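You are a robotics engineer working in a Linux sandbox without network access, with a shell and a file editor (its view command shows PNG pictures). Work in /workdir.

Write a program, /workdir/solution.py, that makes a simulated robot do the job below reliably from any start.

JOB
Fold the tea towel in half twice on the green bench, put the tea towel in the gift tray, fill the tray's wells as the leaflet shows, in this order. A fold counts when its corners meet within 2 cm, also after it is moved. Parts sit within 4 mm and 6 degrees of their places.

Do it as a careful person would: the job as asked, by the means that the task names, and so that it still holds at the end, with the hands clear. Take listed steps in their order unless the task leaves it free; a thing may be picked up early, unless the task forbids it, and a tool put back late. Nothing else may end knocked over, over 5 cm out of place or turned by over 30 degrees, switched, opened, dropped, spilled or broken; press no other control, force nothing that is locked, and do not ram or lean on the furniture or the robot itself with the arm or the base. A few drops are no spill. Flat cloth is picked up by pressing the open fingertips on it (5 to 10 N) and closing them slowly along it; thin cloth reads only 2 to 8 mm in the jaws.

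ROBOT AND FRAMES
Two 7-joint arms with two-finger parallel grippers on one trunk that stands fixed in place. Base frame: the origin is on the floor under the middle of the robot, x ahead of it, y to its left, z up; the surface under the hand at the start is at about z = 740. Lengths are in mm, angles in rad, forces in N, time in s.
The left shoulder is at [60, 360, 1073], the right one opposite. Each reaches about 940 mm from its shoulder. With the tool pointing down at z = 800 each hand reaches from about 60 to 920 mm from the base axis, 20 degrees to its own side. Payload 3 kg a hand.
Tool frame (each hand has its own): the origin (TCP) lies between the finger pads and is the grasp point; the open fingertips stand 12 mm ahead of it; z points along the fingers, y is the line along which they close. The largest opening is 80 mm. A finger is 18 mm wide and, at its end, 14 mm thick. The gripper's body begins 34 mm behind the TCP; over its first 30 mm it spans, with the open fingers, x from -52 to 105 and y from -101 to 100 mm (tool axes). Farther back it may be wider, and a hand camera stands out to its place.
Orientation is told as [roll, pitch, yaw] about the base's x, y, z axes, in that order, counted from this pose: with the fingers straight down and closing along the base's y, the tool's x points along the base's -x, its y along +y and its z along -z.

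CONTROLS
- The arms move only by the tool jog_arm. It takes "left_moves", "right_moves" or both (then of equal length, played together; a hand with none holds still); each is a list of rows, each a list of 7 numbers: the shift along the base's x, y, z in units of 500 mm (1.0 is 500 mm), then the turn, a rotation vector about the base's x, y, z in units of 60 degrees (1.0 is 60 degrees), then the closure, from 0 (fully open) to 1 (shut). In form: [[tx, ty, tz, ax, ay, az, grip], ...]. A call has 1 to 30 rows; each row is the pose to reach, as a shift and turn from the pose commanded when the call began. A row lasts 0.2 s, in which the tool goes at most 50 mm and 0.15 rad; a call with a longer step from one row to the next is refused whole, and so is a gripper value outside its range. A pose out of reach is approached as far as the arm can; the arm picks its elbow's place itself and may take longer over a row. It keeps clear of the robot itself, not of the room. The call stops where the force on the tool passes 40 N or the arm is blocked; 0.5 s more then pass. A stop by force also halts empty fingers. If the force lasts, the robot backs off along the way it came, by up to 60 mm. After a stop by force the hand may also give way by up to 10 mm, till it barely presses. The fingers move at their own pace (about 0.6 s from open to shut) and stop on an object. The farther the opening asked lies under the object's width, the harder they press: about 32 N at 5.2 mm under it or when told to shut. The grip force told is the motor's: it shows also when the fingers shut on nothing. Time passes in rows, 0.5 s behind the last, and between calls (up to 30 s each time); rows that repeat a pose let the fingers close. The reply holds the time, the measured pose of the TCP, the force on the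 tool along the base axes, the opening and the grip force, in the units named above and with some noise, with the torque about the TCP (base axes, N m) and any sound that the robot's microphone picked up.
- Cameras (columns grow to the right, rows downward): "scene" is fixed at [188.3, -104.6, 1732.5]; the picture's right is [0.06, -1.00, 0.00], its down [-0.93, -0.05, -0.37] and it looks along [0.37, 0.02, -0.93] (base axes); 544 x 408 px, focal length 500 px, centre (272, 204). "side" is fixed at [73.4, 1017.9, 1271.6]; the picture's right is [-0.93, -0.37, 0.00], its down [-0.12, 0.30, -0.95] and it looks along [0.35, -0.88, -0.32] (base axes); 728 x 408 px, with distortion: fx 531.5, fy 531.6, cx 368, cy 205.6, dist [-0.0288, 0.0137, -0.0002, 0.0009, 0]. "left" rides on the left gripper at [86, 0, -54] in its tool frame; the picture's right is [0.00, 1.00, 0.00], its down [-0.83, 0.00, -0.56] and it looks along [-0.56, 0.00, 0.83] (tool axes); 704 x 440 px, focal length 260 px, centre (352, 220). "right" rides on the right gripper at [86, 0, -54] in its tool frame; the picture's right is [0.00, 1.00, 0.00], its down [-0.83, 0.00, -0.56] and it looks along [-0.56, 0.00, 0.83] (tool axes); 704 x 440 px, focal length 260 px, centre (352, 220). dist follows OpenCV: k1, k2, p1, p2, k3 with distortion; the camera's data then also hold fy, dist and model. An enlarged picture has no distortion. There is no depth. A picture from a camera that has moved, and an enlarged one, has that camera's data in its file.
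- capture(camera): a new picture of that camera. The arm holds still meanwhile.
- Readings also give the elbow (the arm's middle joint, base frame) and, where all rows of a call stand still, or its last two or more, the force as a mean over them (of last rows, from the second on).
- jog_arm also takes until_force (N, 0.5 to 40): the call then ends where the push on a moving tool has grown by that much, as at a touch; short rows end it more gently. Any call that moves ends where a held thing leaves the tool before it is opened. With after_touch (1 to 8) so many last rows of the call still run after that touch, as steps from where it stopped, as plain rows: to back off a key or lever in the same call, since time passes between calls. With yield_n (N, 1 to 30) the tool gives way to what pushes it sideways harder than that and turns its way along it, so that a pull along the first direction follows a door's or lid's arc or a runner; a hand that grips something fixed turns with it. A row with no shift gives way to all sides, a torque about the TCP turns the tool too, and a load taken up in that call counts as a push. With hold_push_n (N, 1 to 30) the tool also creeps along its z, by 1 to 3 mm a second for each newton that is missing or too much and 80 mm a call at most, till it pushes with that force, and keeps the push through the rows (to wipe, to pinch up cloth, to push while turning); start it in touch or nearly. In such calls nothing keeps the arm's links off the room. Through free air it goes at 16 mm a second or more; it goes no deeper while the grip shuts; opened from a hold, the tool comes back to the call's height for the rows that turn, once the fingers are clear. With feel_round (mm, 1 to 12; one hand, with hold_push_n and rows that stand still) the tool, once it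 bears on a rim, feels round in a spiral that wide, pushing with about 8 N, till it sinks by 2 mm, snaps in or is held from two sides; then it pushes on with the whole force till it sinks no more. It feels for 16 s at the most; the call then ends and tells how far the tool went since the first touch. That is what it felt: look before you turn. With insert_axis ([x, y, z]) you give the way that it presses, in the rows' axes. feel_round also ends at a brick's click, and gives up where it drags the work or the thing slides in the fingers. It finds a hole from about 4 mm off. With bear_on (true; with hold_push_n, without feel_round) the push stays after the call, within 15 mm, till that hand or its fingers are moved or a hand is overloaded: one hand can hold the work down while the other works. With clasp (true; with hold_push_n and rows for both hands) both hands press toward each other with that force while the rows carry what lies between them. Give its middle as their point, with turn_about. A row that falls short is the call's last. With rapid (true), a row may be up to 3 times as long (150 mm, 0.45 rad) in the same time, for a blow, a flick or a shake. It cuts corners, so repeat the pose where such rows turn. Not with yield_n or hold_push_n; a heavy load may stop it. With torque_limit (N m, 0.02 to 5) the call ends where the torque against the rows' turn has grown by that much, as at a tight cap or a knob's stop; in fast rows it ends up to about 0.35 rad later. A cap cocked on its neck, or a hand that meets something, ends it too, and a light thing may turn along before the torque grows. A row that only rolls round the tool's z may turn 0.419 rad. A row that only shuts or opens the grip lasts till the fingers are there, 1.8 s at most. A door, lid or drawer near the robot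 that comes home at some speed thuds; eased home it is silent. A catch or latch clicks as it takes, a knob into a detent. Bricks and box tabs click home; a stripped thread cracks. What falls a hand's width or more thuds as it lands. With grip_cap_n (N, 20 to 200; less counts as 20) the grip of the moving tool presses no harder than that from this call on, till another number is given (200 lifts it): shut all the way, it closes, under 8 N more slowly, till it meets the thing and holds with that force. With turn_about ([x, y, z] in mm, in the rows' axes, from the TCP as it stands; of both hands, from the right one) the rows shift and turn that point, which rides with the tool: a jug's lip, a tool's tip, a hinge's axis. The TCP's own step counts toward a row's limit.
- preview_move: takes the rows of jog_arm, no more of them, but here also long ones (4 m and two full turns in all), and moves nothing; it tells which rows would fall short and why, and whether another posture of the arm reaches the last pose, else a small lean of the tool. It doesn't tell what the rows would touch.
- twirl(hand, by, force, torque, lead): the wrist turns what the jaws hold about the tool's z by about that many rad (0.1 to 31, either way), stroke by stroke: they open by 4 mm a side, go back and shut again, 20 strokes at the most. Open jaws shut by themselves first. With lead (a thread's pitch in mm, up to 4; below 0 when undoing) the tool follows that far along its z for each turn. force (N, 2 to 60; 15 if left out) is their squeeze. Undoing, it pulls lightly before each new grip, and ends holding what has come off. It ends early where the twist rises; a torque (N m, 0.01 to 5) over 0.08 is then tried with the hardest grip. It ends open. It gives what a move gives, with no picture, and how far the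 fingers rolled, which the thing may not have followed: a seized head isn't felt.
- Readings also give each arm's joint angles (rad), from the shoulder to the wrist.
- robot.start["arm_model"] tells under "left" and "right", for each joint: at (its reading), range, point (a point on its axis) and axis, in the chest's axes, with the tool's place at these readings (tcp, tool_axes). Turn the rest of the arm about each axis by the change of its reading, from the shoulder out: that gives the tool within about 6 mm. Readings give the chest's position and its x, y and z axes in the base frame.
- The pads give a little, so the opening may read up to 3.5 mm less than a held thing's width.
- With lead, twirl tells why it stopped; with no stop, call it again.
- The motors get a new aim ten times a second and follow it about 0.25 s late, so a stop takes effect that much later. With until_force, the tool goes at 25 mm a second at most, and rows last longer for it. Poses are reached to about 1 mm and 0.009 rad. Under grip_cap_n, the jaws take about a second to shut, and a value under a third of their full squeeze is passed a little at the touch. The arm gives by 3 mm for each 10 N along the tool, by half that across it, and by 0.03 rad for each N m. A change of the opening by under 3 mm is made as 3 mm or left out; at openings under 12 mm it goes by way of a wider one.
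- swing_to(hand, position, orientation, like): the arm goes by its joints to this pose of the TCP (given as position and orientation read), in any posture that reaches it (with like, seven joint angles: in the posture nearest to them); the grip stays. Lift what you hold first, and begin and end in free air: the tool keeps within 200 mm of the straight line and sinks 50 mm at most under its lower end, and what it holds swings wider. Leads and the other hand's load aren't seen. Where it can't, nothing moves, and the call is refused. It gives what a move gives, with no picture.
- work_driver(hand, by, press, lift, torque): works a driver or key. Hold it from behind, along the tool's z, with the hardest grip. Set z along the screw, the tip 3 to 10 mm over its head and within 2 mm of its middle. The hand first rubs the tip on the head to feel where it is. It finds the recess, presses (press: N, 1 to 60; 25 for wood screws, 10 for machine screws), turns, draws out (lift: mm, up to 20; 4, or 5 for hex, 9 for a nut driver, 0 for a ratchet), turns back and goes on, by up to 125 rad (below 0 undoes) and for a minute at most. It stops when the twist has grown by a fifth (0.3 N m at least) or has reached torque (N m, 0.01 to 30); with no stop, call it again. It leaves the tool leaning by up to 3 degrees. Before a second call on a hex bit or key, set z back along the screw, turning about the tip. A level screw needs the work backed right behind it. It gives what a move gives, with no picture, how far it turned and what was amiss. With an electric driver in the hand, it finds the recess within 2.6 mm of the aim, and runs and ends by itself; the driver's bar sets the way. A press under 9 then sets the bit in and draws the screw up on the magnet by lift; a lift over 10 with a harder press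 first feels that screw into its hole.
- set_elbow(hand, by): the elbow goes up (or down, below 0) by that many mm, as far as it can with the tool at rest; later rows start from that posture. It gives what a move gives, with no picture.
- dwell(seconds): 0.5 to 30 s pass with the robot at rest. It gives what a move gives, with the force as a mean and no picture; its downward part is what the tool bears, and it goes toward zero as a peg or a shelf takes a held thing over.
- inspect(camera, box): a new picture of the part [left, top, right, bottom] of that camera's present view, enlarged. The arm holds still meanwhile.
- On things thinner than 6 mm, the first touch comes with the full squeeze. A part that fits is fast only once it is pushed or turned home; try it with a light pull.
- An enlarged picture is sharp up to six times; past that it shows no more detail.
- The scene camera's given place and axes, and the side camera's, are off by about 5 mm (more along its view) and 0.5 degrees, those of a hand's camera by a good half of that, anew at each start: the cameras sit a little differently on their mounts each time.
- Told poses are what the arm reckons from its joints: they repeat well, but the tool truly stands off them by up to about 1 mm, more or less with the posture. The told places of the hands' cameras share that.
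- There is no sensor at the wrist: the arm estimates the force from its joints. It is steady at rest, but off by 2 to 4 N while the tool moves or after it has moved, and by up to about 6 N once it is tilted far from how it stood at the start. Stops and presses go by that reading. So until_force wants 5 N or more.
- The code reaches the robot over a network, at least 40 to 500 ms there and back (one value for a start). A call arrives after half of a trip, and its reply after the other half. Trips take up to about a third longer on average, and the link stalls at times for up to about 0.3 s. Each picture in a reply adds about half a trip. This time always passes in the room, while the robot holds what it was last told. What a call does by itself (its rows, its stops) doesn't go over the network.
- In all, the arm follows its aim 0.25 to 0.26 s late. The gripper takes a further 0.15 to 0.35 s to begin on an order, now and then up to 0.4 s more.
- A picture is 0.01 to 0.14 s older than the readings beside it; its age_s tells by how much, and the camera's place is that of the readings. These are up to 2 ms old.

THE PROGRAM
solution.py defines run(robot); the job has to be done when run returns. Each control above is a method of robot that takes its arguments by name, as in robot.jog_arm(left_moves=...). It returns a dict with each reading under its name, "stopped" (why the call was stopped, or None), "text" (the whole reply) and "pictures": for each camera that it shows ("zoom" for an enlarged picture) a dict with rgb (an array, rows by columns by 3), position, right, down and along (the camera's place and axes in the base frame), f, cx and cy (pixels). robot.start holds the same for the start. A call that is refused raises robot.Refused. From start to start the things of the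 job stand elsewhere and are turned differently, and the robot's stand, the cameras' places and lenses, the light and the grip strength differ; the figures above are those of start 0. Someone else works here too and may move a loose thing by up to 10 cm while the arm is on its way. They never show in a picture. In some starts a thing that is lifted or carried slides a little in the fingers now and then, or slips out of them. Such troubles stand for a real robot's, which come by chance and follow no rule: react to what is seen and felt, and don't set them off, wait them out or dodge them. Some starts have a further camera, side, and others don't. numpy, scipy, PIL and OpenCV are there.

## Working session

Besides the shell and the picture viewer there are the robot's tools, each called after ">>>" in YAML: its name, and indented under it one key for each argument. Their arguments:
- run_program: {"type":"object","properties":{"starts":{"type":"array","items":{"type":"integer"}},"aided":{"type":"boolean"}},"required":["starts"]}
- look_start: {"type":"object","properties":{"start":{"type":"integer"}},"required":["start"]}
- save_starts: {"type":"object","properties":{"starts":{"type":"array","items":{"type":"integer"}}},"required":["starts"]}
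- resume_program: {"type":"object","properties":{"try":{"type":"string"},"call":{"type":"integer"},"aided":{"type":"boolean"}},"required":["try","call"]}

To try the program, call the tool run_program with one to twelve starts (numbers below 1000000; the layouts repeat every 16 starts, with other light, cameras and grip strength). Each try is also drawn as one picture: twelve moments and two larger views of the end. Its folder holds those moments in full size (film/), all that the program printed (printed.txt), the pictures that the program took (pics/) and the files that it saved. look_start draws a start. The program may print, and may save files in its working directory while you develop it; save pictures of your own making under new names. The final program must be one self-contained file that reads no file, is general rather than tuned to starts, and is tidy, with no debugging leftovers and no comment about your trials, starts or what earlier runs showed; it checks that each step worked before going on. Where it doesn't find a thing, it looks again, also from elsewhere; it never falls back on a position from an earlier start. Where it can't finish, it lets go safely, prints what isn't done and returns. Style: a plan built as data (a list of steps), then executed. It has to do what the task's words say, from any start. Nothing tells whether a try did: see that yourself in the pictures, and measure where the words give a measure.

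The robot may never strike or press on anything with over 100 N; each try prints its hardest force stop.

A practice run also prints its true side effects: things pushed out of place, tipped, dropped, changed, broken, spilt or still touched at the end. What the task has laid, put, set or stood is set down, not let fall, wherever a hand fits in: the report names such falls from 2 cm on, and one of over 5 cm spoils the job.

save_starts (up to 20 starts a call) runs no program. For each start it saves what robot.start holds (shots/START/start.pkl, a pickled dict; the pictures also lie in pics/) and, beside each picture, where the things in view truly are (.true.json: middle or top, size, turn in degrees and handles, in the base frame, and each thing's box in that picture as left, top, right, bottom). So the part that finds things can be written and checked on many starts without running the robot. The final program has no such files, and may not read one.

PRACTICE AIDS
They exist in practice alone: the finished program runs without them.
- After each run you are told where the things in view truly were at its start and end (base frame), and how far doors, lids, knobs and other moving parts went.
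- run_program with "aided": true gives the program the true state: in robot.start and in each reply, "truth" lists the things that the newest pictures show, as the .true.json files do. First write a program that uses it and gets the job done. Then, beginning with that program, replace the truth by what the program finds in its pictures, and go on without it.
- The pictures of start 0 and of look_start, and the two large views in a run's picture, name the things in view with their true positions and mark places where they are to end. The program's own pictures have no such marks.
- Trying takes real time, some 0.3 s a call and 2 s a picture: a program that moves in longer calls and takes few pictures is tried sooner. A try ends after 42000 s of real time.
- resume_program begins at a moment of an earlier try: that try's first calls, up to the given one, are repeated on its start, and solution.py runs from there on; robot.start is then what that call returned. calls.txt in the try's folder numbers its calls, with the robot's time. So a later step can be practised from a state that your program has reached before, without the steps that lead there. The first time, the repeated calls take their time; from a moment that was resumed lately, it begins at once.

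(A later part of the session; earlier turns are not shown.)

```bash
cd /workdir && cat src/h_pack.py src/i_plan.py
```

```text
def grid(xs, ys, zs):
    return np.array(np.meshgrid(xs, ys, zs)).reshape(3, -1).T


class Errand(namedtuple('Errand', 'part pick way place')):
    """A part with the poses for taking, carrying and setting it down."""

    def is_low(self):
        """Whether the part, should it slip, meets the bench before it leaves the fingers."""
        return self.way[:, 2].max() < self.pick[2] + 18


class Packer:
    """Moves the parts with the right hand, low over the bench and clear of their neighbours."""

    HAND = 'right'
    BITE = 10.0         # how far under a part's top the TCP holds it
    PLAY = 22.0         # how much wider than the top the jaws come down
    # Points on the gripper's body, its plug, its camera and the wrist, in tool axes.
    BODY = np.vstack([grid([-19, 19], np.linspace(-101, 101, 13), [-34, -70, -105]),
                      grid([-35, -53], [-17, 17], [-45, -82]), grid([55, 75, 95, 110], [-15, 15], [-48, -80]),
                      [[*55 * heading(angle), -108] for angle in np.arange(12) * math.pi / 6]])

    def __init__(self, cell):
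        self.cell, self.arms = cell, cell.arms
        self.errand = None

    # -- looking

    def survey(self):
        """Looks down from one place after another until the tray and all parts are found."""
        cell = self.cell
        low, high = vec(cell.near + 4, cell.right_edge + 8), vec(cell.near + 700, cell.left_edge - 8)
        self.arms.opening[self.HAND] = 80.0
        cell.travel(left=cell.rest_pose('left'))
        pictures, relief = [], None
        for ahead, aside in [(130, 170), (130, 390), (340, 610), (340, 390), (340, 170), (130, 610),
                             (130, 800), (300, 800), (240, 500), (240, 280), (240, 60), (420, 280)]:
            xy = vec(cell.near + ahead, cell.right_edge + aside)
            view = airborne(self.HAND, xy, 1100, min(math.pi, easy_yaw(self.HAND, xy) + 2.35))
            view[4] = max(view[4], 0.4)
            if within_reach(self.HAND, view):
                cell.travel(right=view)
                pictures.append(cell.picture(self.HAND))
            if len(pictures) >= 5:
                tray = Tray(pictures, low, high)
                relief = Relief(pictures, low, high, tray, find_parts(pictures, low, high, tray))
                if len(relief.parts) == len(LEAFLET):
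                    break
        return relief

    def calibrate(self, tray):
        """Looks at the wells from four sides to learn how the camera sits on its mount."""
        cell = self.cell
        sightings = [[] for _ in tray.wells]
        for turn, height in (2.2, 380), (0.9, 260), (-0.9, 380), (-2.2, 260):
            yaw = easy_yaw(self.HAND, tray.strip) + turn
            cell.travel(right=cell.viewpoint(self.HAND, tray.strip, height, yaw, 0.4))
            picture = cell.picture(self.HAND)
            for mark, well, radius in zip(sightings, tray.wells, WELL_RADII):
                seen = find_circle(picture, well, WELL_RIM, radius, within=15)
                if seen is not None:
                    mark.append((picture, picture.pixels([*seen, WELL_RIM])))
        if sum(map(len, sightings)) < 11:
            raise Trouble('the wells do not show from all sides')
        cell.mount[self.HAND] = find_mount([mark for mark in sightings if mark], WELL_RIM)

    def pinpoint(self, near, z, radius, yaw, floor, colour=None):
        """The middle of a circle, seen from close above it."""
        self.cell.travel(right=airborne(self.HAND, near, max(z + 90, floor), yaw))
        middle = find_circle(self.cell.picture(self.HAND), near, z, radius, colour)
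        if middle is None:
            raise Trouble('something is no longer where it was seen')
        return middle

    # -- room for the hand

    def holding(self, kind, xy, foot, yaw, tilt):
        """The pose that holds a part standing on this level; it leans about the jaws' own line."""
        return pose(xy, foot + kind.height - self.BITE, yaw, tilt * heading(yaw))

    def lowest(self, relief, heights, kind, xy, yaw, tilt, play):
        """How low the TCP can go, at these places and yaws, before the hand meets something."""
        inner = kind.radius + play / 2
        fingers = np.vstack([grid([-9, 9], [inner, inner + 14], [12]), grid([-9, 9], [inner + 26], [-20])])
        points = np.vstack([self.BODY, fingers, fingers * [1, -1, 1]]) @ tool_axes(pose((0, 0), 0, 0, (tilt, 0))).T
        turned = np.exp(1j * yaw)[..., None] * (points[:, 0] + 1j * points[:, 1])
        below = relief.view.at(heights, xy[..., None, :] + np.stack([turned.real, turned.imag], axis=-1))
        return (below - points[:, 2]).max(axis=-1)

    def best_hold(self, relief, heights, kind, xy, foot, tilt, wish):
        """The pose with the most room around it, turned as little as may be from a wished yaw."""
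        options, yaws = [], easy_yaw(self.HAND, xy) + np.linspace(-2.4, 2.4, 49)
        for yaw, lowest in zip(yaws, self.lowest(relief, heights, kind, xy, yaws, tilt, self.PLAY)):
            p = self.holding(kind, xy, foot, yaw, tilt)
            if within_reach(self.HAND, p) and within_reach(self.HAND, shifted(p, dz=50)):
                options.append((min(p[2] - lowest, 16) - 0.6 * abs(yaw - wish), p))
        return max(options, key=lambda option: option[0], default=(-math.inf, None))

    def plan(self, relief, part, xy, foot):
        """The errand that brings a part to a place on this level, or None where there is no room."""
        heights, options = relief.without(part), []
        for tilt in 0, 0.2, -0.2, 0.3, 0.4, -0.4, 0.5, 0.6, -0.6, -0.75:
            room, place = self.best_hold(relief, heights, part.kind, xy, foot, tilt, 0.0)
            if place is not None:
                room_there, pick = self.best_hold(relief, heights, part.kind, part.xy, part.foot, tilt, place[3])
                options.append((min(room, room_there), min(room, room_there) - 3 * abs(tilt), pick, place))
        room, _, pick, place = max(options, key=lambda option: option[1], default=(0, 0, None, None))
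        return Errand(part, pick, self.low_way(relief, part, pick, place), place) if room > 3 else None

    def plan_aside(self, relief, part):
        """An errand to the free strip to the right of the tray, a low one if there is any."""
        cell, errands = self.cell, []
        room = ndimage.distance_transform_edt(relief.without(part) < BENCH + 5) * relief.view.step
        spots = grid(cell.near + np.arange(60, 480, 30), cell.right_edge + vec(75, 150), [0])[:, :2]
        spots = [xy for xy in spots if 330 < norm(xy - SHOULDER[self.HAND]) < 750 and relief.view.at(room, xy) > 50]
        for xy in spots[:5]:
            errands += filter(None, [self.plan(relief, part, xy, BENCH)])
            if errands and errands[-1].is_low():
                break
        return min(errands, key=lambda errand: errand.way[:, 2].max(), default=None)

    def low_way(self, relief, part, pick, place):
        """From above one pose to above the other: round things where there is room, else just over them."""
        view, heights, kind, tilt = relief.view, relief.without(part), part.kind, pick[4:] @ heading(pick[3])
        ground = view.highest(relief.without(part, 200), kind.girth + 8)

        def yaw_and_foot(xy):
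            gone, left = (np.linalg.norm(xy - p[:2], axis=-1) for p in (pick, place))
            yaw = np.interp(gone / (gone + left + 0.01), [0.15, 0.6], [pick[3], place[3]])
            return yaw, np.maximum(np.maximum(view.at(ground, xy) + 13 * (view.at(ground, xy) > BENCH), BENCH + 7),
                                   self.lowest(relief, heights, kind, xy, yaw, tilt, 0) + 6 + self.BITE - kind.height)

        lifts = cv2.resize(yaw_and_foot(view.xy[::2, ::2])[1], heights.shape[::-1]) - BENCH
        out = np.linalg.norm(view.xy - SHOULDER[self.HAND] - 170 * pick[4:], axis=-1)
        barred = np.pad(((out < 280) | (out > REACH + 25))[10:-10, 10:-10], 10, constant_values=True)
        track = view.easiest_track(view.highest(lifts, 6) + 0.1 * view.highest(lifts, 18) - 5 + 150 * barred,
                                   pick[:2], place[:2])
        way = np.array([self.holding(kind, xy, foot, yaw, tilt) for xy, yaw, foot in zip(track, *yaw_and_foot(track))])
        way[:, 2] = ndimage.maximum_filter1d(way[:, 2], 3)
        rises = np.diff(way[:, 2], prepend=pick[2], append=place[2])
        kept = (np.arange(len(way)) % 5 == 0) | (np.abs(rises[:-1]) > 3) | (np.abs(rises[1:]) > 3)
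        return np.repeat(way, kept * (1 + (rises[:-1] > 15)), axis=0)

    # -- the hand on the parts

    def check_hold(self, kind):
        if abs(self.arms.width(self.HAND) - 2 * kind.radius) > 6:
            raise Trouble(f'the {kind.name} is not between the fingers')

    def bring(self, relief, errand):
        """Takes a part and brings it to just above its place."""
        arms, kind, (part, pick, _, place) = self.arms, errand.part.kind, errand
        floor = max(p.foot + p.kind.height for p in relief.parts if norm(p.xy - part.xy) < 170) + 25
        arms.opening[self.HAND] = 2 * kind.radius + self.PLAY
        pick[:2] = self.pinpoint(part.xy, part.foot + kind.height, kind.radius, pick[3], floor, kind.colour)
        self.errand = errand._replace(way=self.low_way(relief, part, pick, place))
        arms.go(right=[at_height(pick, arms.aim[self.HAND][2]), shifted(pick, dz=self.BITE + 22)])
        if arms.move(step=5, options={'until_force': 10}, right=pick):
            raise Trouble(f'the hand met something at the {kind.name}')
        arms.set_jaws(0, self.HAND)
        self.check_hold(kind)
        arms.go(right=self.errand.way, rest=1)
        self.check_hold(kind)

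    def lower(self, place):
        """Goes down until the part bears on something; tells how far above its place that is."""
        for force in 6, 10:
            self.arms.move(step=4, options={'until_force': force}, right=shifted(place, dz=-5))
            short = self.arms.measured(self.HAND)[2] - place[2]
            if short < 3:
                break
        return short

    def release(self):
        arms = self.arms
        arms.set_jaws(2 * self.errand.part.kind.radius + self.PLAY, self.HAND)
        arms.move(step=30, right=shifted(arms.aim[self.HAND], dz=70))
        self.errand = None

    def put_back(self):
        """Stands a part that is still in the hand where it was taken, and lets go."""
        arms = self.arms
        if self.errand:
            part, pick, way, _ = self.errand
            if arms.holds(self.HAND) and arms.width(self.HAND) > 2 * part.kind.radius - 6:
                here = arms.aim[self.HAND]
                back = way[int(np.argmin([norm(p[:2] - here[:2]) for p in way]))::-1] + vec(0, 0, 12, 0, 0, 0)
                arms.move(right=[at_height(here, max(here[2], back[0][2])), *back])
                self.lower(pick)
            self.release()

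    def set_aside(self, relief, parts, urgent):
        """Stands one of these parts aside: one with a low way, and of such an urgent one."""
        errands = []
        for part in sorted(parts, key=lambda part: (not urgent(part), part.xy[1])):
            errands += filter(None, [self.plan_aside(relief, part)])
            if errands and errands[-1].is_low():
                break
        if not errands:
            raise Trouble('the hand has no room to stand a part aside')
        errand = errands[-1] if errands[-1].is_low() else errands[0]
        self.bring(relief, errand)
        self.lower(errand.place)
        self.release()

    def seat(self, relief, errand, well):
        """Brings a part to its well and feels it in."""
        arms, place = self.arms, errand.place
        place[:2] = self.pinpoint(relief.tray.wells[well], WELL_RIM, WELL_RADII[well], place[3], 940)
        self.bring(relief, errand)
        if self.lower(place) > 3:
            arms.jog({self.HAND: [(arms.aim[self.HAND], 0)] * 3}, hold_push_n=12, feel_round=4, insert_axis=[0, 0, -1])
        if arms.measured(self.HAND)[2] > place[2] + 14:
            raise Trouble(f'the {errand.part.kind.name} does not go into its well')
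        self.release()


class Job:
    """The steps of the plan; each one looks before it acts and checks what it has done."""

    def __init__(self, robot):
        self.cell = Cell(robot)
        self.packer = Packer(self.cell)
        self.towel = self.spreader = self.folder = self.outline = self.relief = None
        self.insets = itertools.cycle((20, 28, 14))

    def look_round(self):
        self.cell.survey()
        self.packer.calibrate(self.take_stock().tray)

    def take_stock(self):
        self.relief = self.packer.survey()
        return self.relief

    def is_in_the_way(self, part):
        depth, y = part.xy[0] - self.cell.near, part.xy[1]
        return (y > self.towel.right_y - 150 or y > self.towel.tray_side - 60 and depth < 440
                or part.kind is FLASK and depth < 400 and y > self.relief.tray.compartment[1] - 200)

    def is_aside(self, part):
        return part.xy[1] < self.relief.tray.corners()[:, 1].min() - 70

    def clear_bench(self):
        for _ in range(2 * len(LEAFLET)):
            relief = self.take_stock()
            self.towel = Towel(self.cell, relief.tray)
            if not any(map(self.is_in_the_way, relief.parts)):
                break
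            self.packer.set_aside(relief, itertools.filterfalse(self.is_aside, relief.parts), self.is_in_the_way)
        self.spreader, self.folder = Spreader(self.towel), Folder(self.towel)

    def spread(self):
        self.outline = self.spreader.spread()

    def fold_lengthwise(self):
        self.folder.fold_lengthwise(self.outline, next(self.insets))
        self.outline = self.towel.overview(self.folder.first_fold + vec(80, 0))
        self.check_size('the first fold', LONG, SHORT / 2)

    def fold_across(self):
        self.folder.fold_across(self.outline)
        self.outline = self.towel.overview(self.folder.second_fold + vec(110, 0))
        self.check_size('the second fold', LONG / 2, SHORT / 2)

    def check_size(self, fold, length, width):
        seen = self.outline.box()[2:]
        if not (-10 < seen[0] - length < 35 and -10 < seen[1] - width < 25):
            raise Trouble(f'after {fold} the towel measures {seen[0]:.0f} by {seen[1]:.0f} mm')

    def put_in_tray(self):
        self.folder.put_in_tray(self.towel.overview(self.outline.middle), self.relief.tray)
        self.relief = None

    def fill_well(self, well):
        relief, kind = self.relief or self.take_stock(), LEAFLET[well]
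        for _ in range(3):
            if relief.is_filled(well):
                return
            parts = [part for part in relief.loose_parts() if part.kind is kind]
            if not parts:
                raise Trouble(f'no {kind.name} stands on the bench')
            errands = [self.packer.plan(relief, part, relief.tray.wells[well], TRAY_FLOOR) for part in parts]
            if any(errands):
                self.packer.seat(relief, min(filter(None, errands), key=lambda errand: sum(errand.way[:, 2] - errand.pick[2])), well)
            else:
                crowd = [part for part in relief.loose_parts() if norm(part.xy - parts[0].xy) < 160]
                self.packer.set_aside(relief, crowd, lambda part: part.kind is not kind)
            relief = self.take_stock()
        if not relief.is_filled(well):
            raise Trouble(f'the {kind.name} does not stand in its well')

    def let_go(self):
        """Puts down whatever is held and takes the hands clear."""
        self.relief = None
        self.packer.put_back()
        if self.towel:
            self.towel.put_down()
        self.cell.rest(*HANDS)


# What a step is for, what it does, how many steps to go back where it fails, and how often.
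Step = namedtuple('Step', 'goal action back tries')

PLAN = [
    Step('find the bench and the tray', Job.look_round, 0, 3),
    Step('stand the parts clear of the folding place', Job.clear_bench, 0, 6),
    Step('spread the towel', Job.spread, 0, 2),
    Step('fold the towel lengthwise', Job.fold_lengthwise, 1, 12),
    Step('fold the towel across', Job.fold_across, 2, 8),
    Step('find the tray again', Job.take_stock, 0, 3),
    Step('put the towel in the tray', Job.put_in_tray, 4, 5),
    *(Step(f'stand the {kind.name} in well {well + 1}', functools.partial(Job.fill_well, well=well), 0, 6)
      for well, kind in enumerate(LEAFLET)),
    Step('take the hands clear', Job.let_go, 0, 1),
]


def run(robot):
    job, failures, at = Job(robot), Counter(), 0
    while at < len(PLAN):
        step = PLAN[at]
        try:
            step.action(job)
            at += 1
        except (Trouble, robot.Refused) as trouble:
            print(f'Could not {step.goal}: {trouble}.')
            job.let_go()
            failures[at] += 1
            if failures[at] == step.tries:
                print('Not done:', '; '.join(step.goal for step in PLAN[at:]))
                return
            at -= step.back
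    print('The job is done.')
```

```bash
cd /workdir && cat src/b_see.py src/c_parts.py src/d_cloth.py src/e_cell.py
```

```text
# ---------------------------------------------------------------- pictures

class Picture:
    """A hand camera's picture, with colours measured against the bench's green."""

    def __init__(self, data, opening=80.0, cast=None, mount=np.zeros(6)):
        self.told = np.array([data[key] for key in ('position', 'right', 'down', 'along')], float)
        self.remount(mount)
        self.f, self.centre = float(data['f']), vec(data['cx'], data['cy'])
        self.rgb = np.asarray(data['rgb'])[..., :3]
        red, green, blue = np.log(cv2.GaussianBlur(self.rgb.astype(np.float32), (0, 0), 0.7) + 5).T
        self.colours = np.stack([(red + green + blue) / 3, green - (red + blue) / 2, blue - red]).T.copy()
        bench = (np.abs(self.colours[..., 1] - 0.21) < 0.08) & (np.abs(self.colours[..., 2] + 0.05) < 0.25)
        if cast is None or bench.mean() > 0.15:
            cast = np.median(self.colours[bench], axis=0) - vec(0, 0.21, 0) if bench.any() else vec(4.6, 0, 0)
        self.cast = cast
        self.colours -= cast.astype(np.float32)
        rows, columns = np.indices(self.rgb.shape[:2])
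        side, low = np.abs(columns - self.centre[0]) / self.f, (rows - self.centre[1]) / self.f
        fingers = (low > 0.27) & (side > opening / 200 - 0.04) & (side < opening / 200 + 0.8 * low)
        self.clear = (~fingers & (low < 0.78)).astype(np.float32)

    def remount(self, mount):
        """Corrects the camera's told place by a shift and a turn in its own axes."""
        self.position = self.told[0] + mount[:3] @ self.told[1:]
        self.axes = Rotation.from_rotvec(mount[3:]).as_matrix() @ self.told[1:]

    def pixels(self, points):
        seen = (np.asarray(points, float) - self.position) @ self.axes.T
        return self.centre + self.f * seen[..., :2] / np.maximum(seen[..., 2:], 1e-3)

    def on_level(self, pixels, z):
        rays = (np.asarray(pixels, float) - self.centre) / self.f @ self.axes[:2] + self.axes[2]
        return (self.position + rays * (z - self.position[2]) / rays[..., 2:])[..., :2]

    def sample(self, xy, z):
        """Lightness, greenness, blueness and visibility at a 2-d array of places."""
        points = np.concatenate([xy, np.broadcast_to(z, xy.shape[:-1])[..., None]], axis=-1)
        at = np.clip(self.pixels(points) - 0.5, -9999, 9999).astype(np.float32)
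        colours = cv2.remap(self.colours, at, None, cv2.INTER_LINEAR)
        return (*colours.transpose(2, 0, 1), cv2.remap(self.clear, at, None, cv2.INTER_LINEAR) > 0.99)


class TopView:
    """A picture redrawn as seen from straight above, on one level."""

    def __init__(self, picture, low, high, z=BENCH + 2, step=2.0):
        self.low, self.step = np.asarray(low, float), step
        self.xy = np.stack(np.meshgrid(np.arange(low[0], high[0], step),
                                       np.arange(low[1], high[1], step), indexing='ij'), axis=-1)
        self.light, self.green, self.blue, self.seen = picture.sample(self.xy, z)

    def disc(self, radius):
        size = 2 * max(1, round(radius / self.step)) + 1
        return cv2.getStructuringElement(cv2.MORPH_ELLIPSE, (size, size))

    def grow(self, mask, by):
        change = cv2.dilate if by > 0 else cv2.erode
        return change(mask.astype(np.uint8), self.disc(abs(by))) > 0

    def at(self, layer, xy):
        index = np.round((np.asarray(xy) - self.low) / self.step).astype(int)
        index = np.clip(index, 0, np.array(layer.shape) - 1)
        return layer[index[..., 0], index[..., 1]]

    def highest(self, layer, radius):
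        return cv2.dilate(layer, self.disc(radius))

    def easiest_track(self, toil, start, end):
        """The places along the way from start to end over which the least toil adds up."""
        index = np.arange(toil.size).reshape(toil.shape)
        places = self.xy.reshape(-1, 2)
        here = np.repeat(index[:-1, 1:-1].ravel(), 4)
        there = here + np.resize([1, toil.shape[1] - 1, toil.shape[1], toil.shape[1] + 1], len(here))
        costs = np.linalg.norm(places[here] - places[there], axis=1) * (toil.flat[here] + toil.flat[there])
        _, onwards = dijkstra(sparse.csr_matrix((costs, (here, there)), shape=(toil.size, toil.size)),
                              directed=False, indices=self.at(index, end), return_predecessors=True)
        track = [self.at(index, start)]
        while onwards[track[-1]] >= 0:
            track.append(onwards[track[-1]])
        return np.array([start, *ndimage.gaussian_filter1d(places[track], 2, axis=0)[1:-1], end])

    def bench(self):
        return self.seen & (np.abs(self.green - 0.21) < 0.09) & (np.abs(self.blue) < 0.2)

    def circles(self, radius):
        """How much of a circle's edge shows around each place: 1 for all the way round."""
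        edges = sum((ndimage.sobel(layer, 0) + 1j * ndimage.sobel(layer, 1)) ** 2
                    for layer in (self.light, 2 * self.green, self.blue)) / (8 * self.step) ** 2
        edges *= self.seen / (np.abs(edges) + 0.02 ** 2)
        steps = np.arange(-round(radius / self.step) - 3, round(radius / self.step) + 4) * self.step
        offsets = steps[:, None] + 1j * steps
        ring = np.exp(-((np.abs(offsets) - radius) / self.step) ** 2)
        return signal.fftconvolve(edges, ring / ring.sum() * np.exp(-2j * np.angle(offsets)), 'same').real

    def share(self, mask, radius):
        """The part of a disc around each place that the mask covers."""
        disc = self.disc(radius).astype(np.float32)
        return cv2.filter2D(mask.astype(np.float32), -1, disc / disc.sum())

    def towel(self):
        """The largest patch that is not green and is crossed by blue stripes."""
        plain = self.seen & (self.green < 0.105) & (self.blue > -0.4)
        white = ndimage.minimum_filter(np.where(plain, self.blue, 9), round(30 / self.step))
        stripes = plain & (self.blue > 0.06) & (self.blue > white + 0.14) & (white < 0.08)
        stripes = self.grow(self.grow(stripes, -1), 1)
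        woven = self.grow(self.grow(stripes, 32), -8)
        patches, count = ndimage.label(self.grow(self.grow(plain & woven, -2), 2))
        if not count:
            return patches > 0
        best = np.argmax(ndimage.sum(stripes, patches, range(1, count + 1))) + 1
        return ndimage.binary_fill_holes(self.grow(self.grow(patches == best, 4), -4))


def find_bench(pictures):
    """The x of the bench's near edge and the y of its left and right edges."""
    views = [TopView(p, (100, -1000), (1000, 1000), BENCH, 4.0) for p in pictures]
    patches, count = ndimage.label(views[0].grow(np.any([v.bench() for v in views], axis=0), -4))
    if not count:
        raise Trouble('the green bench is not in view')
    top = patches == np.argmax(np.bincount(patches.ravel())[1:]) + 1
    x, y = views[0].xy[:, 0, 0], views[0].xy[0, :, 1]
    near = np.median(x[top.argmax(axis=0)][top.any(axis=0)]) + 8
    front = top[(x > near + 20) & (x < near + 250)]
    return near, np.median(y[::-1][front[:, ::-1].argmax(axis=1)]) - 4, np.median(y[front.argmax(axis=1)]) + 2


def find_mount(sightings, z):
    """The camera's correction that makes all sightings (picture, pixel) of each mark agree."""
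    def misfit(mount):
        gaps = [mount / np.repeat([8.0, 0.015], 3)]
        for mark in sightings:
            for picture, _ in mark:
                picture.remount(mount)
            places = np.array([picture.on_level(pixel, z) for picture, pixel in mark])
            gaps.append((places - places.mean(axis=0)).ravel())
        return np.concatenate(gaps)

    return optimize.least_squares(misfit, np.zeros(6), x_scale=np.repeat([1, 0.002], 3), loss='soft_l1').x


# ---------------------------------------------------------------- the parts and the tray

# A part is known by its round top: that circle's radius, its height and its colour.
Kind = namedtuple('Kind', 'name radius height girth colour')
Part = namedtuple('Part', 'kind xy foot')

FLASK = Kind('pocket flask', 16.4, 159.0, 24.5,
             lambda v: (np.abs(v.green - 0.02) < 0.09) & (np.abs(v.blue) < 0.15) & (v.light > -0.3))
TIN = Kind('tea tin', 21.4, 68.7, 21.5, lambda v: (v.blue < -0.7) & (v.green > 0.17))
CUP = Kind('copper cup', 24.6, 61.0, 25.5, lambda v: (v.green < 0.13) & (v.blue < 0.15))

# The leaflet: with the wells on the right they hold, from the far end, these parts.
LEAFLET = (FLASK, TIN, CUP, CUP)
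WELL_RADII = (24.7, 21.1, 22.0, 22.0)
WELL_PITCH = 68.0
TRAY_FLOOR, WELL_RIM, TRAY_RIM = BENCH + 4, BENCH + 25, BENCH + 35


def find_circle(picture, near, z, radius, colour=None, within=12.0):
    """The middle of a level circle that lies close to a place, or None."""
    view = TopView(picture, near - radius - within - 8, near + radius + within + 8, z, 0.7)
    score = view.circles(radius) * (np.linalg.norm(view.xy - near, axis=-1) < within)
    peak = np.maximum(score - 0.8 * score.max(), 0)
    if score.max() < 0.42:
        return None
    middle = view.low + view.step * vec(*ndimage.center_of_mass(peak))
    if colour and colour(view)[np.linalg.norm(view.xy - middle, axis=-1) < radius - 4].mean() < 0.6:
        return None
    return middle


def find_parts(pictures, low, high, tray):
    """The upright parts whose tops show at the same place in two pictures."""
    parts = []
    for kind in dict.fromkeys(LEAFLET):
        views = [TopView(picture, low, high, BENCH + 2 + kind.height) for picture in pictures]
        scores = [v.circles(kind.radius) * v.share(v.seen & kind.colour(v), kind.radius - 4) for v in views]
        agreed = np.sort([ndimage.maximum_filter(score, 3) for score in scores], axis=0)[-2]
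        total = np.sum(scores, axis=0)
        for _ in range(LEAFLET.count(kind)):
            if agreed.max() > 0.36:
                best = np.unravel_index(np.argmax(total * (agreed > 0.9 * agreed.max())), total.shape)
                xy = views[0].xy[best]
                parts.append(Part(kind, xy, TRAY_FLOOR if tray.covers(xy) else BENCH))
                agreed[np.linalg.norm(views[0].xy - xy, axis=-1) < 45] = 0
    return parts


class Tray:
    """The gift tray, found by its teal strip of wells."""

    def __init__(self, pictures, low, high):
        views = [TopView(picture, low, high, WELL_RIM) for picture in pictures]
        view = views[0]
        teal = sum(v.seen & (np.abs(v.blue - 0.35) < 0.15) & (np.abs(v.green - 0.17) < 0.08) for v in views)
        patches, count = ndimage.label(view.grow(teal >= 2, 6))
        strip = (teal >= 2) & (patches == 1 + np.argmax(np.bincount(patches.ravel(), minlength=2)[1:]))
        if not count or strip.sum() < 500:
            raise Trouble('the gift tray is not in view')
        middle, sides, degrees = cv2.minAreaRect(view.xy[strip].astype(np.float32))
        if not (255 < max(sides) < 290 and 55 < min(sides) < 95):
            raise Trouble('the gift tray is not wholly in view')
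        self.strip = vec(*middle)
        self.along = heading(math.radians(degrees) + (0 if sides[0] > sides[1] else math.pi / 2))
        green = np.any([v.bench() for v in views], axis=0)
        beside = self.strip + np.linspace(-90, 90, 10)[:, None] * self.along
        if view.at(green, beside + 110 * across(self.along)).sum() > view.at(green, beside - 110 * across(self.along)).sum():
            self.along = -self.along
        self.wells = [self.strip + (1.5 - i) * WELL_PITCH * self.along for i in range(len(LEAFLET))]
        self.compartment = self.strip + 139 * across(self.along)

    def covers(self, xy, margin=0.0):
        offsets = xy - self.strip
        return ((np.abs(offsets @ self.along) < 140 + margin)
                & (np.abs(offsets @ across(self.along) - 102) < 143 + margin))

    def corners(self):
        return np.array([self.strip + a * self.along + b * across(self.along) for a in (-140, 140) for b in (-41, 245)])

    def holds(self, part, well, within=12.0):
        return part.kind is LEAFLET[well] and norm(part.xy - self.wells[well]) < within


class Relief:
    """How high the things on the bench stand, for keeping the hand off them."""

    def __init__(self, pictures, low, high, tray, parts):
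        views = [TopView(picture, low, high, BENCH, 4.0) for picture in pictures]
        self.view = view = views[0]
        self.tray, self.parts = tray, parts
        known = tray.covers(view.xy, 12) | np.any([v.bench() for v in views], axis=0)
        for part in parts:
            known |= np.linalg.norm(view.xy - part.xy, axis=-1) < 60
        towel = view.grow(np.any([v.towel() for v in views], axis=0), 8) & ~known
        other = view.grow(view.grow(view.grow(~known & ~towel, -8), 40), -32)
        sloping = np.minimum(260, 10 + 2.2 * view.step * ndimage.distance_transform_edt(other))
        self.fixed = BENCH + np.maximum(other * sloping, 60 * towel)
        self.fixed[tray.covers(view.xy, 3)] = TRAY_RIM

    def is_filled(self, well):
        return any(self.tray.holds(part, well) for part in self.parts)

    def loose_parts(self):
        return [part for part in self.parts if not any(self.tray.holds(part, well) for well in range(len(LEAFLET)))]

    def without(self, taken, slope=8):
        """The heights with one part taken away; they fall off steeply beside each thing."""
        heights = self.fixed
        for part in self.parts:
            if part is not taken:
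                gap = np.linalg.norm(self.view.xy - part.xy, axis=-1) - part.kind.girth - 3
                heights = np.maximum(heights, part.foot + part.kind.height - slope * np.maximum(gap, 0))
        return heights


# ---------------------------------------------------------------- the towel's outline

LONG, SHORT = 450.0, 320.0      # the towel's sides
CHECK = 39.0                    # from stripe to stripe


class Outline:
    """The towel's silhouette on the bench."""

    def __init__(self, view):
        self.view, self.mask = view, np.pad(view.towel()[1:-1, 1:-1], 1)
        self.points = view.xy[self.mask]
        if len(self.points) * view.step ** 2 < 1200:
            raise Trouble('the towel is not in view')
        self.area = len(self.points) * view.step ** 2
        self.depth = ndimage.distance_transform_edt(self.mask) * view.step
        self.middle = self.points.mean(axis=0)

    def thickest(self):
        score = self.depth[self.mask] - 0.3 * np.linalg.norm(self.points - self.middle, axis=1)
        return self.points[np.argmax(score)]

    def tip(self, outwards, around=None, within=90.0):
        """The sharp point that reaches farthest outwards, and the way into the cloth from it."""
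        angle = 2 * math.pi * self.view.share(self.mask, 40)
        rim = self.mask & (self.depth < 1.5 * self.view.step)
        if around is not None:
            rim &= np.linalg.norm(self.view.xy - around, axis=-1) < within
        if rim.sum() < 10:
            raise Trouble('no corner of the towel is where it should lie')
        score = self.view.xy[rim] @ outwards - 70 * np.maximum(angle[rim], 1.2) - 25 * angle[rim]
        tip = self.view.xy[rim][np.argmax(score)]
        close = self.points[np.linalg.norm(self.points - tip, axis=1) < 70]
        return tip, unit(close.mean(axis=0) - tip)

    def fill(self, tip, radius=45.0):
        """The angle that the cloth takes up around a tip."""
        close = np.linalg.norm(self.points - tip, axis=1) < radius
        return 2 * close.sum() * self.view.step ** 2 / radius ** 2

    def cross_section(self, spot, direction):
        """The middle and half the width of the cloth along a line through spot."""
        steps = np.arange(70.0)
        runs = [np.argmin(np.append(self.view.at(self.mask, spot + side * steps[:, None] * direction), False))
                for side in (1, -1)]
        return spot + direction * np.clip((runs[0] - runs[1]) / 2, -15, 15), sum(runs) / 2

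    def edges(self, spot, direction, band=30.0):
        """The two places where a band through spot leaves the cloth, the one ahead last."""
        steps = np.arange(-LONG, LONG, 0.5)
        lines = spot + np.linspace(-band / 2, band / 2, 15)[:, None, None] * across(direction)
        inside = self.view.at(self.mask, lines + steps[:, None] * direction)
        if not inside.any(axis=1).all():
            raise Trouble('the towel does not lie as expected')
        return (spot + steps[inside.argmax(axis=1)].mean() * direction,
                spot + steps[::-1][inside[:, ::-1].argmax(axis=1)].mean() * direction)

    def weave(self, spot, radius=50.0):
        """The direction of the stripes around a spot, up to a quarter turn."""
        offsets = self.view.xy - spot
        weights = np.exp(-2 * (offsets ** 2).sum(axis=-1) / radius ** 2) * (self.depth > 4)
        close = weights > 0.02
        if close.sum() < 50:
            raise Trouble('the towel does not lie as expected')
        blue = weights[close] * (self.view.blue[close] - np.average(self.view.blue[close], weights=weights[close]))
        angles = np.arange(90) * math.pi / 90
        waves = np.exp(2j * math.pi / CHECK * offsets[close] @ [np.cos(angles), np.sin(angles)])
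        return angles[np.argmax(np.abs(blue @ waves).reshape(2, 45).sum(axis=0))]

    def box(self):
        """Middle, long axis (pointing left), length and width of the box around it."""
        middle, (a, b), degrees = cv2.minAreaRect(self.points.astype(np.float32))
        angle = math.radians(degrees) + (0 if a >= b else math.pi / 2)
        return vec(*middle), heading(nearest_turn(angle, math.pi / 2, math.pi)), max(a, b), min(a, b)

    def corners(self):
        """Near right, near left, far left and far right."""
        axis = self.box()[1]
        reaches = [self.points @ (a * axis + b * across(axis)) for a, b in ((-1, 1), (1, 1), (1, -1), (-1, -1))]
        return np.array([self.points[reach > reach.max() - 3].mean(axis=0) for reach in reaches])

    def lies_flat(self):
        """Whether it lies across the bench with its full sides and diagonals and with square corners."""
        corners = self.corners()
        sides = np.linalg.norm(corners - np.roll(corners, -1, axis=0), axis=1)
        diagonals = np.linalg.norm(corners[:2] - corners[2:], axis=1)
        return (self.area > 0.99 * LONG * SHORT and abs(self.box()[1][0]) < 0.3
                and np.abs(sides - (LONG, SHORT, LONG, SHORT) - 2).max() < 11.5
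                and diagonals.mean() > math.hypot(LONG, SHORT) - 6.5
                and max(self.fill(corner, 30) for corner in corners) < 2.22)

    def whole(self):
        """Whether the picture goes on all round the towel."""
        return (self.view.grow(self.mask, 6) & ~self.view.seen).sum() * self.view.step ** 2 < 300


# ---------------------------------------------------------------- the job

WORK_DEPTH = 428.0      # from the bench's near edge; the leaflet stands behind
OUTWARDS = {'left': vec(0, 1), 'right': vec(0, -1)}


class Cell:
    """The robot at its bench: what is known of the place, and how to look at it."""

    def __init__(self, robot):
        self.robot, self.arms = robot, Arms(robot)
        self.cast = {hand: None for hand in HANDS}
        self.mount = {hand: np.zeros(6) for hand in HANDS}
        self.near = self.left_edge = self.right_edge = None

    def picture(self, hand):
        data = self.robot.capture(camera=hand)['pictures'][hand]
        picture = Picture(data, self.arms.width(hand), self.cast[hand], self.mount[hand])
        self.cast[hand] = picture.cast
        return picture

    def rest_pose(self, hand):
        return pose((380, 660) if hand == 'left' else (420, -330), 1080)

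    def viewpoint(self, hand, xy, height, yaw=0.0, ahead=0.3):
        """A pose with the camera at this height over the bench and xy well in view."""
        at = np.asarray(xy) + (86 - ahead * height) * heading(yaw)
        return airborne(hand, at, BENCH + height - 54, yaw)

    def travel(self, opening=None, **targets):
        """Takes the hands up, over and down to their poses."""
        ways = {}
        for hand, target in targets.items():
            here = self.arms.aim[hand]
            z = max(min(here[2], 1000), min(target[2], 1000), BENCH + 100)
            ways[hand] = [raised(hand, here, max(z, here[2])), raised(hand, target, max(z, target[2])),
                          shifted(target, dz=12 * (target[2] < z)), target]
        self.arms.go(rest=1, opening=opening, **ways)

    def rest(self, *hands):
        """Takes empty hands out of the way."""
        for hand in hands:
            try:
                self.travel(opening=80, **{hand: self.rest_pose(hand)})
            except Trouble:
                self.arms.swing(hand, self.rest_pose(hand))
            self.arms.untwist(hand)

    def survey(self):
        self.arms.go(left=pose((370, 450), 1150, 0, (-0.12, 0)),
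                     right=pose((370, -170), 1150, 0, (-0.12, 0)), opening=80, rest=1)
        pictures = [self.picture(hand) for hand in HANDS]
        self.near, self.left_edge, self.right_edge = find_bench(pictures)
        return pictures
```

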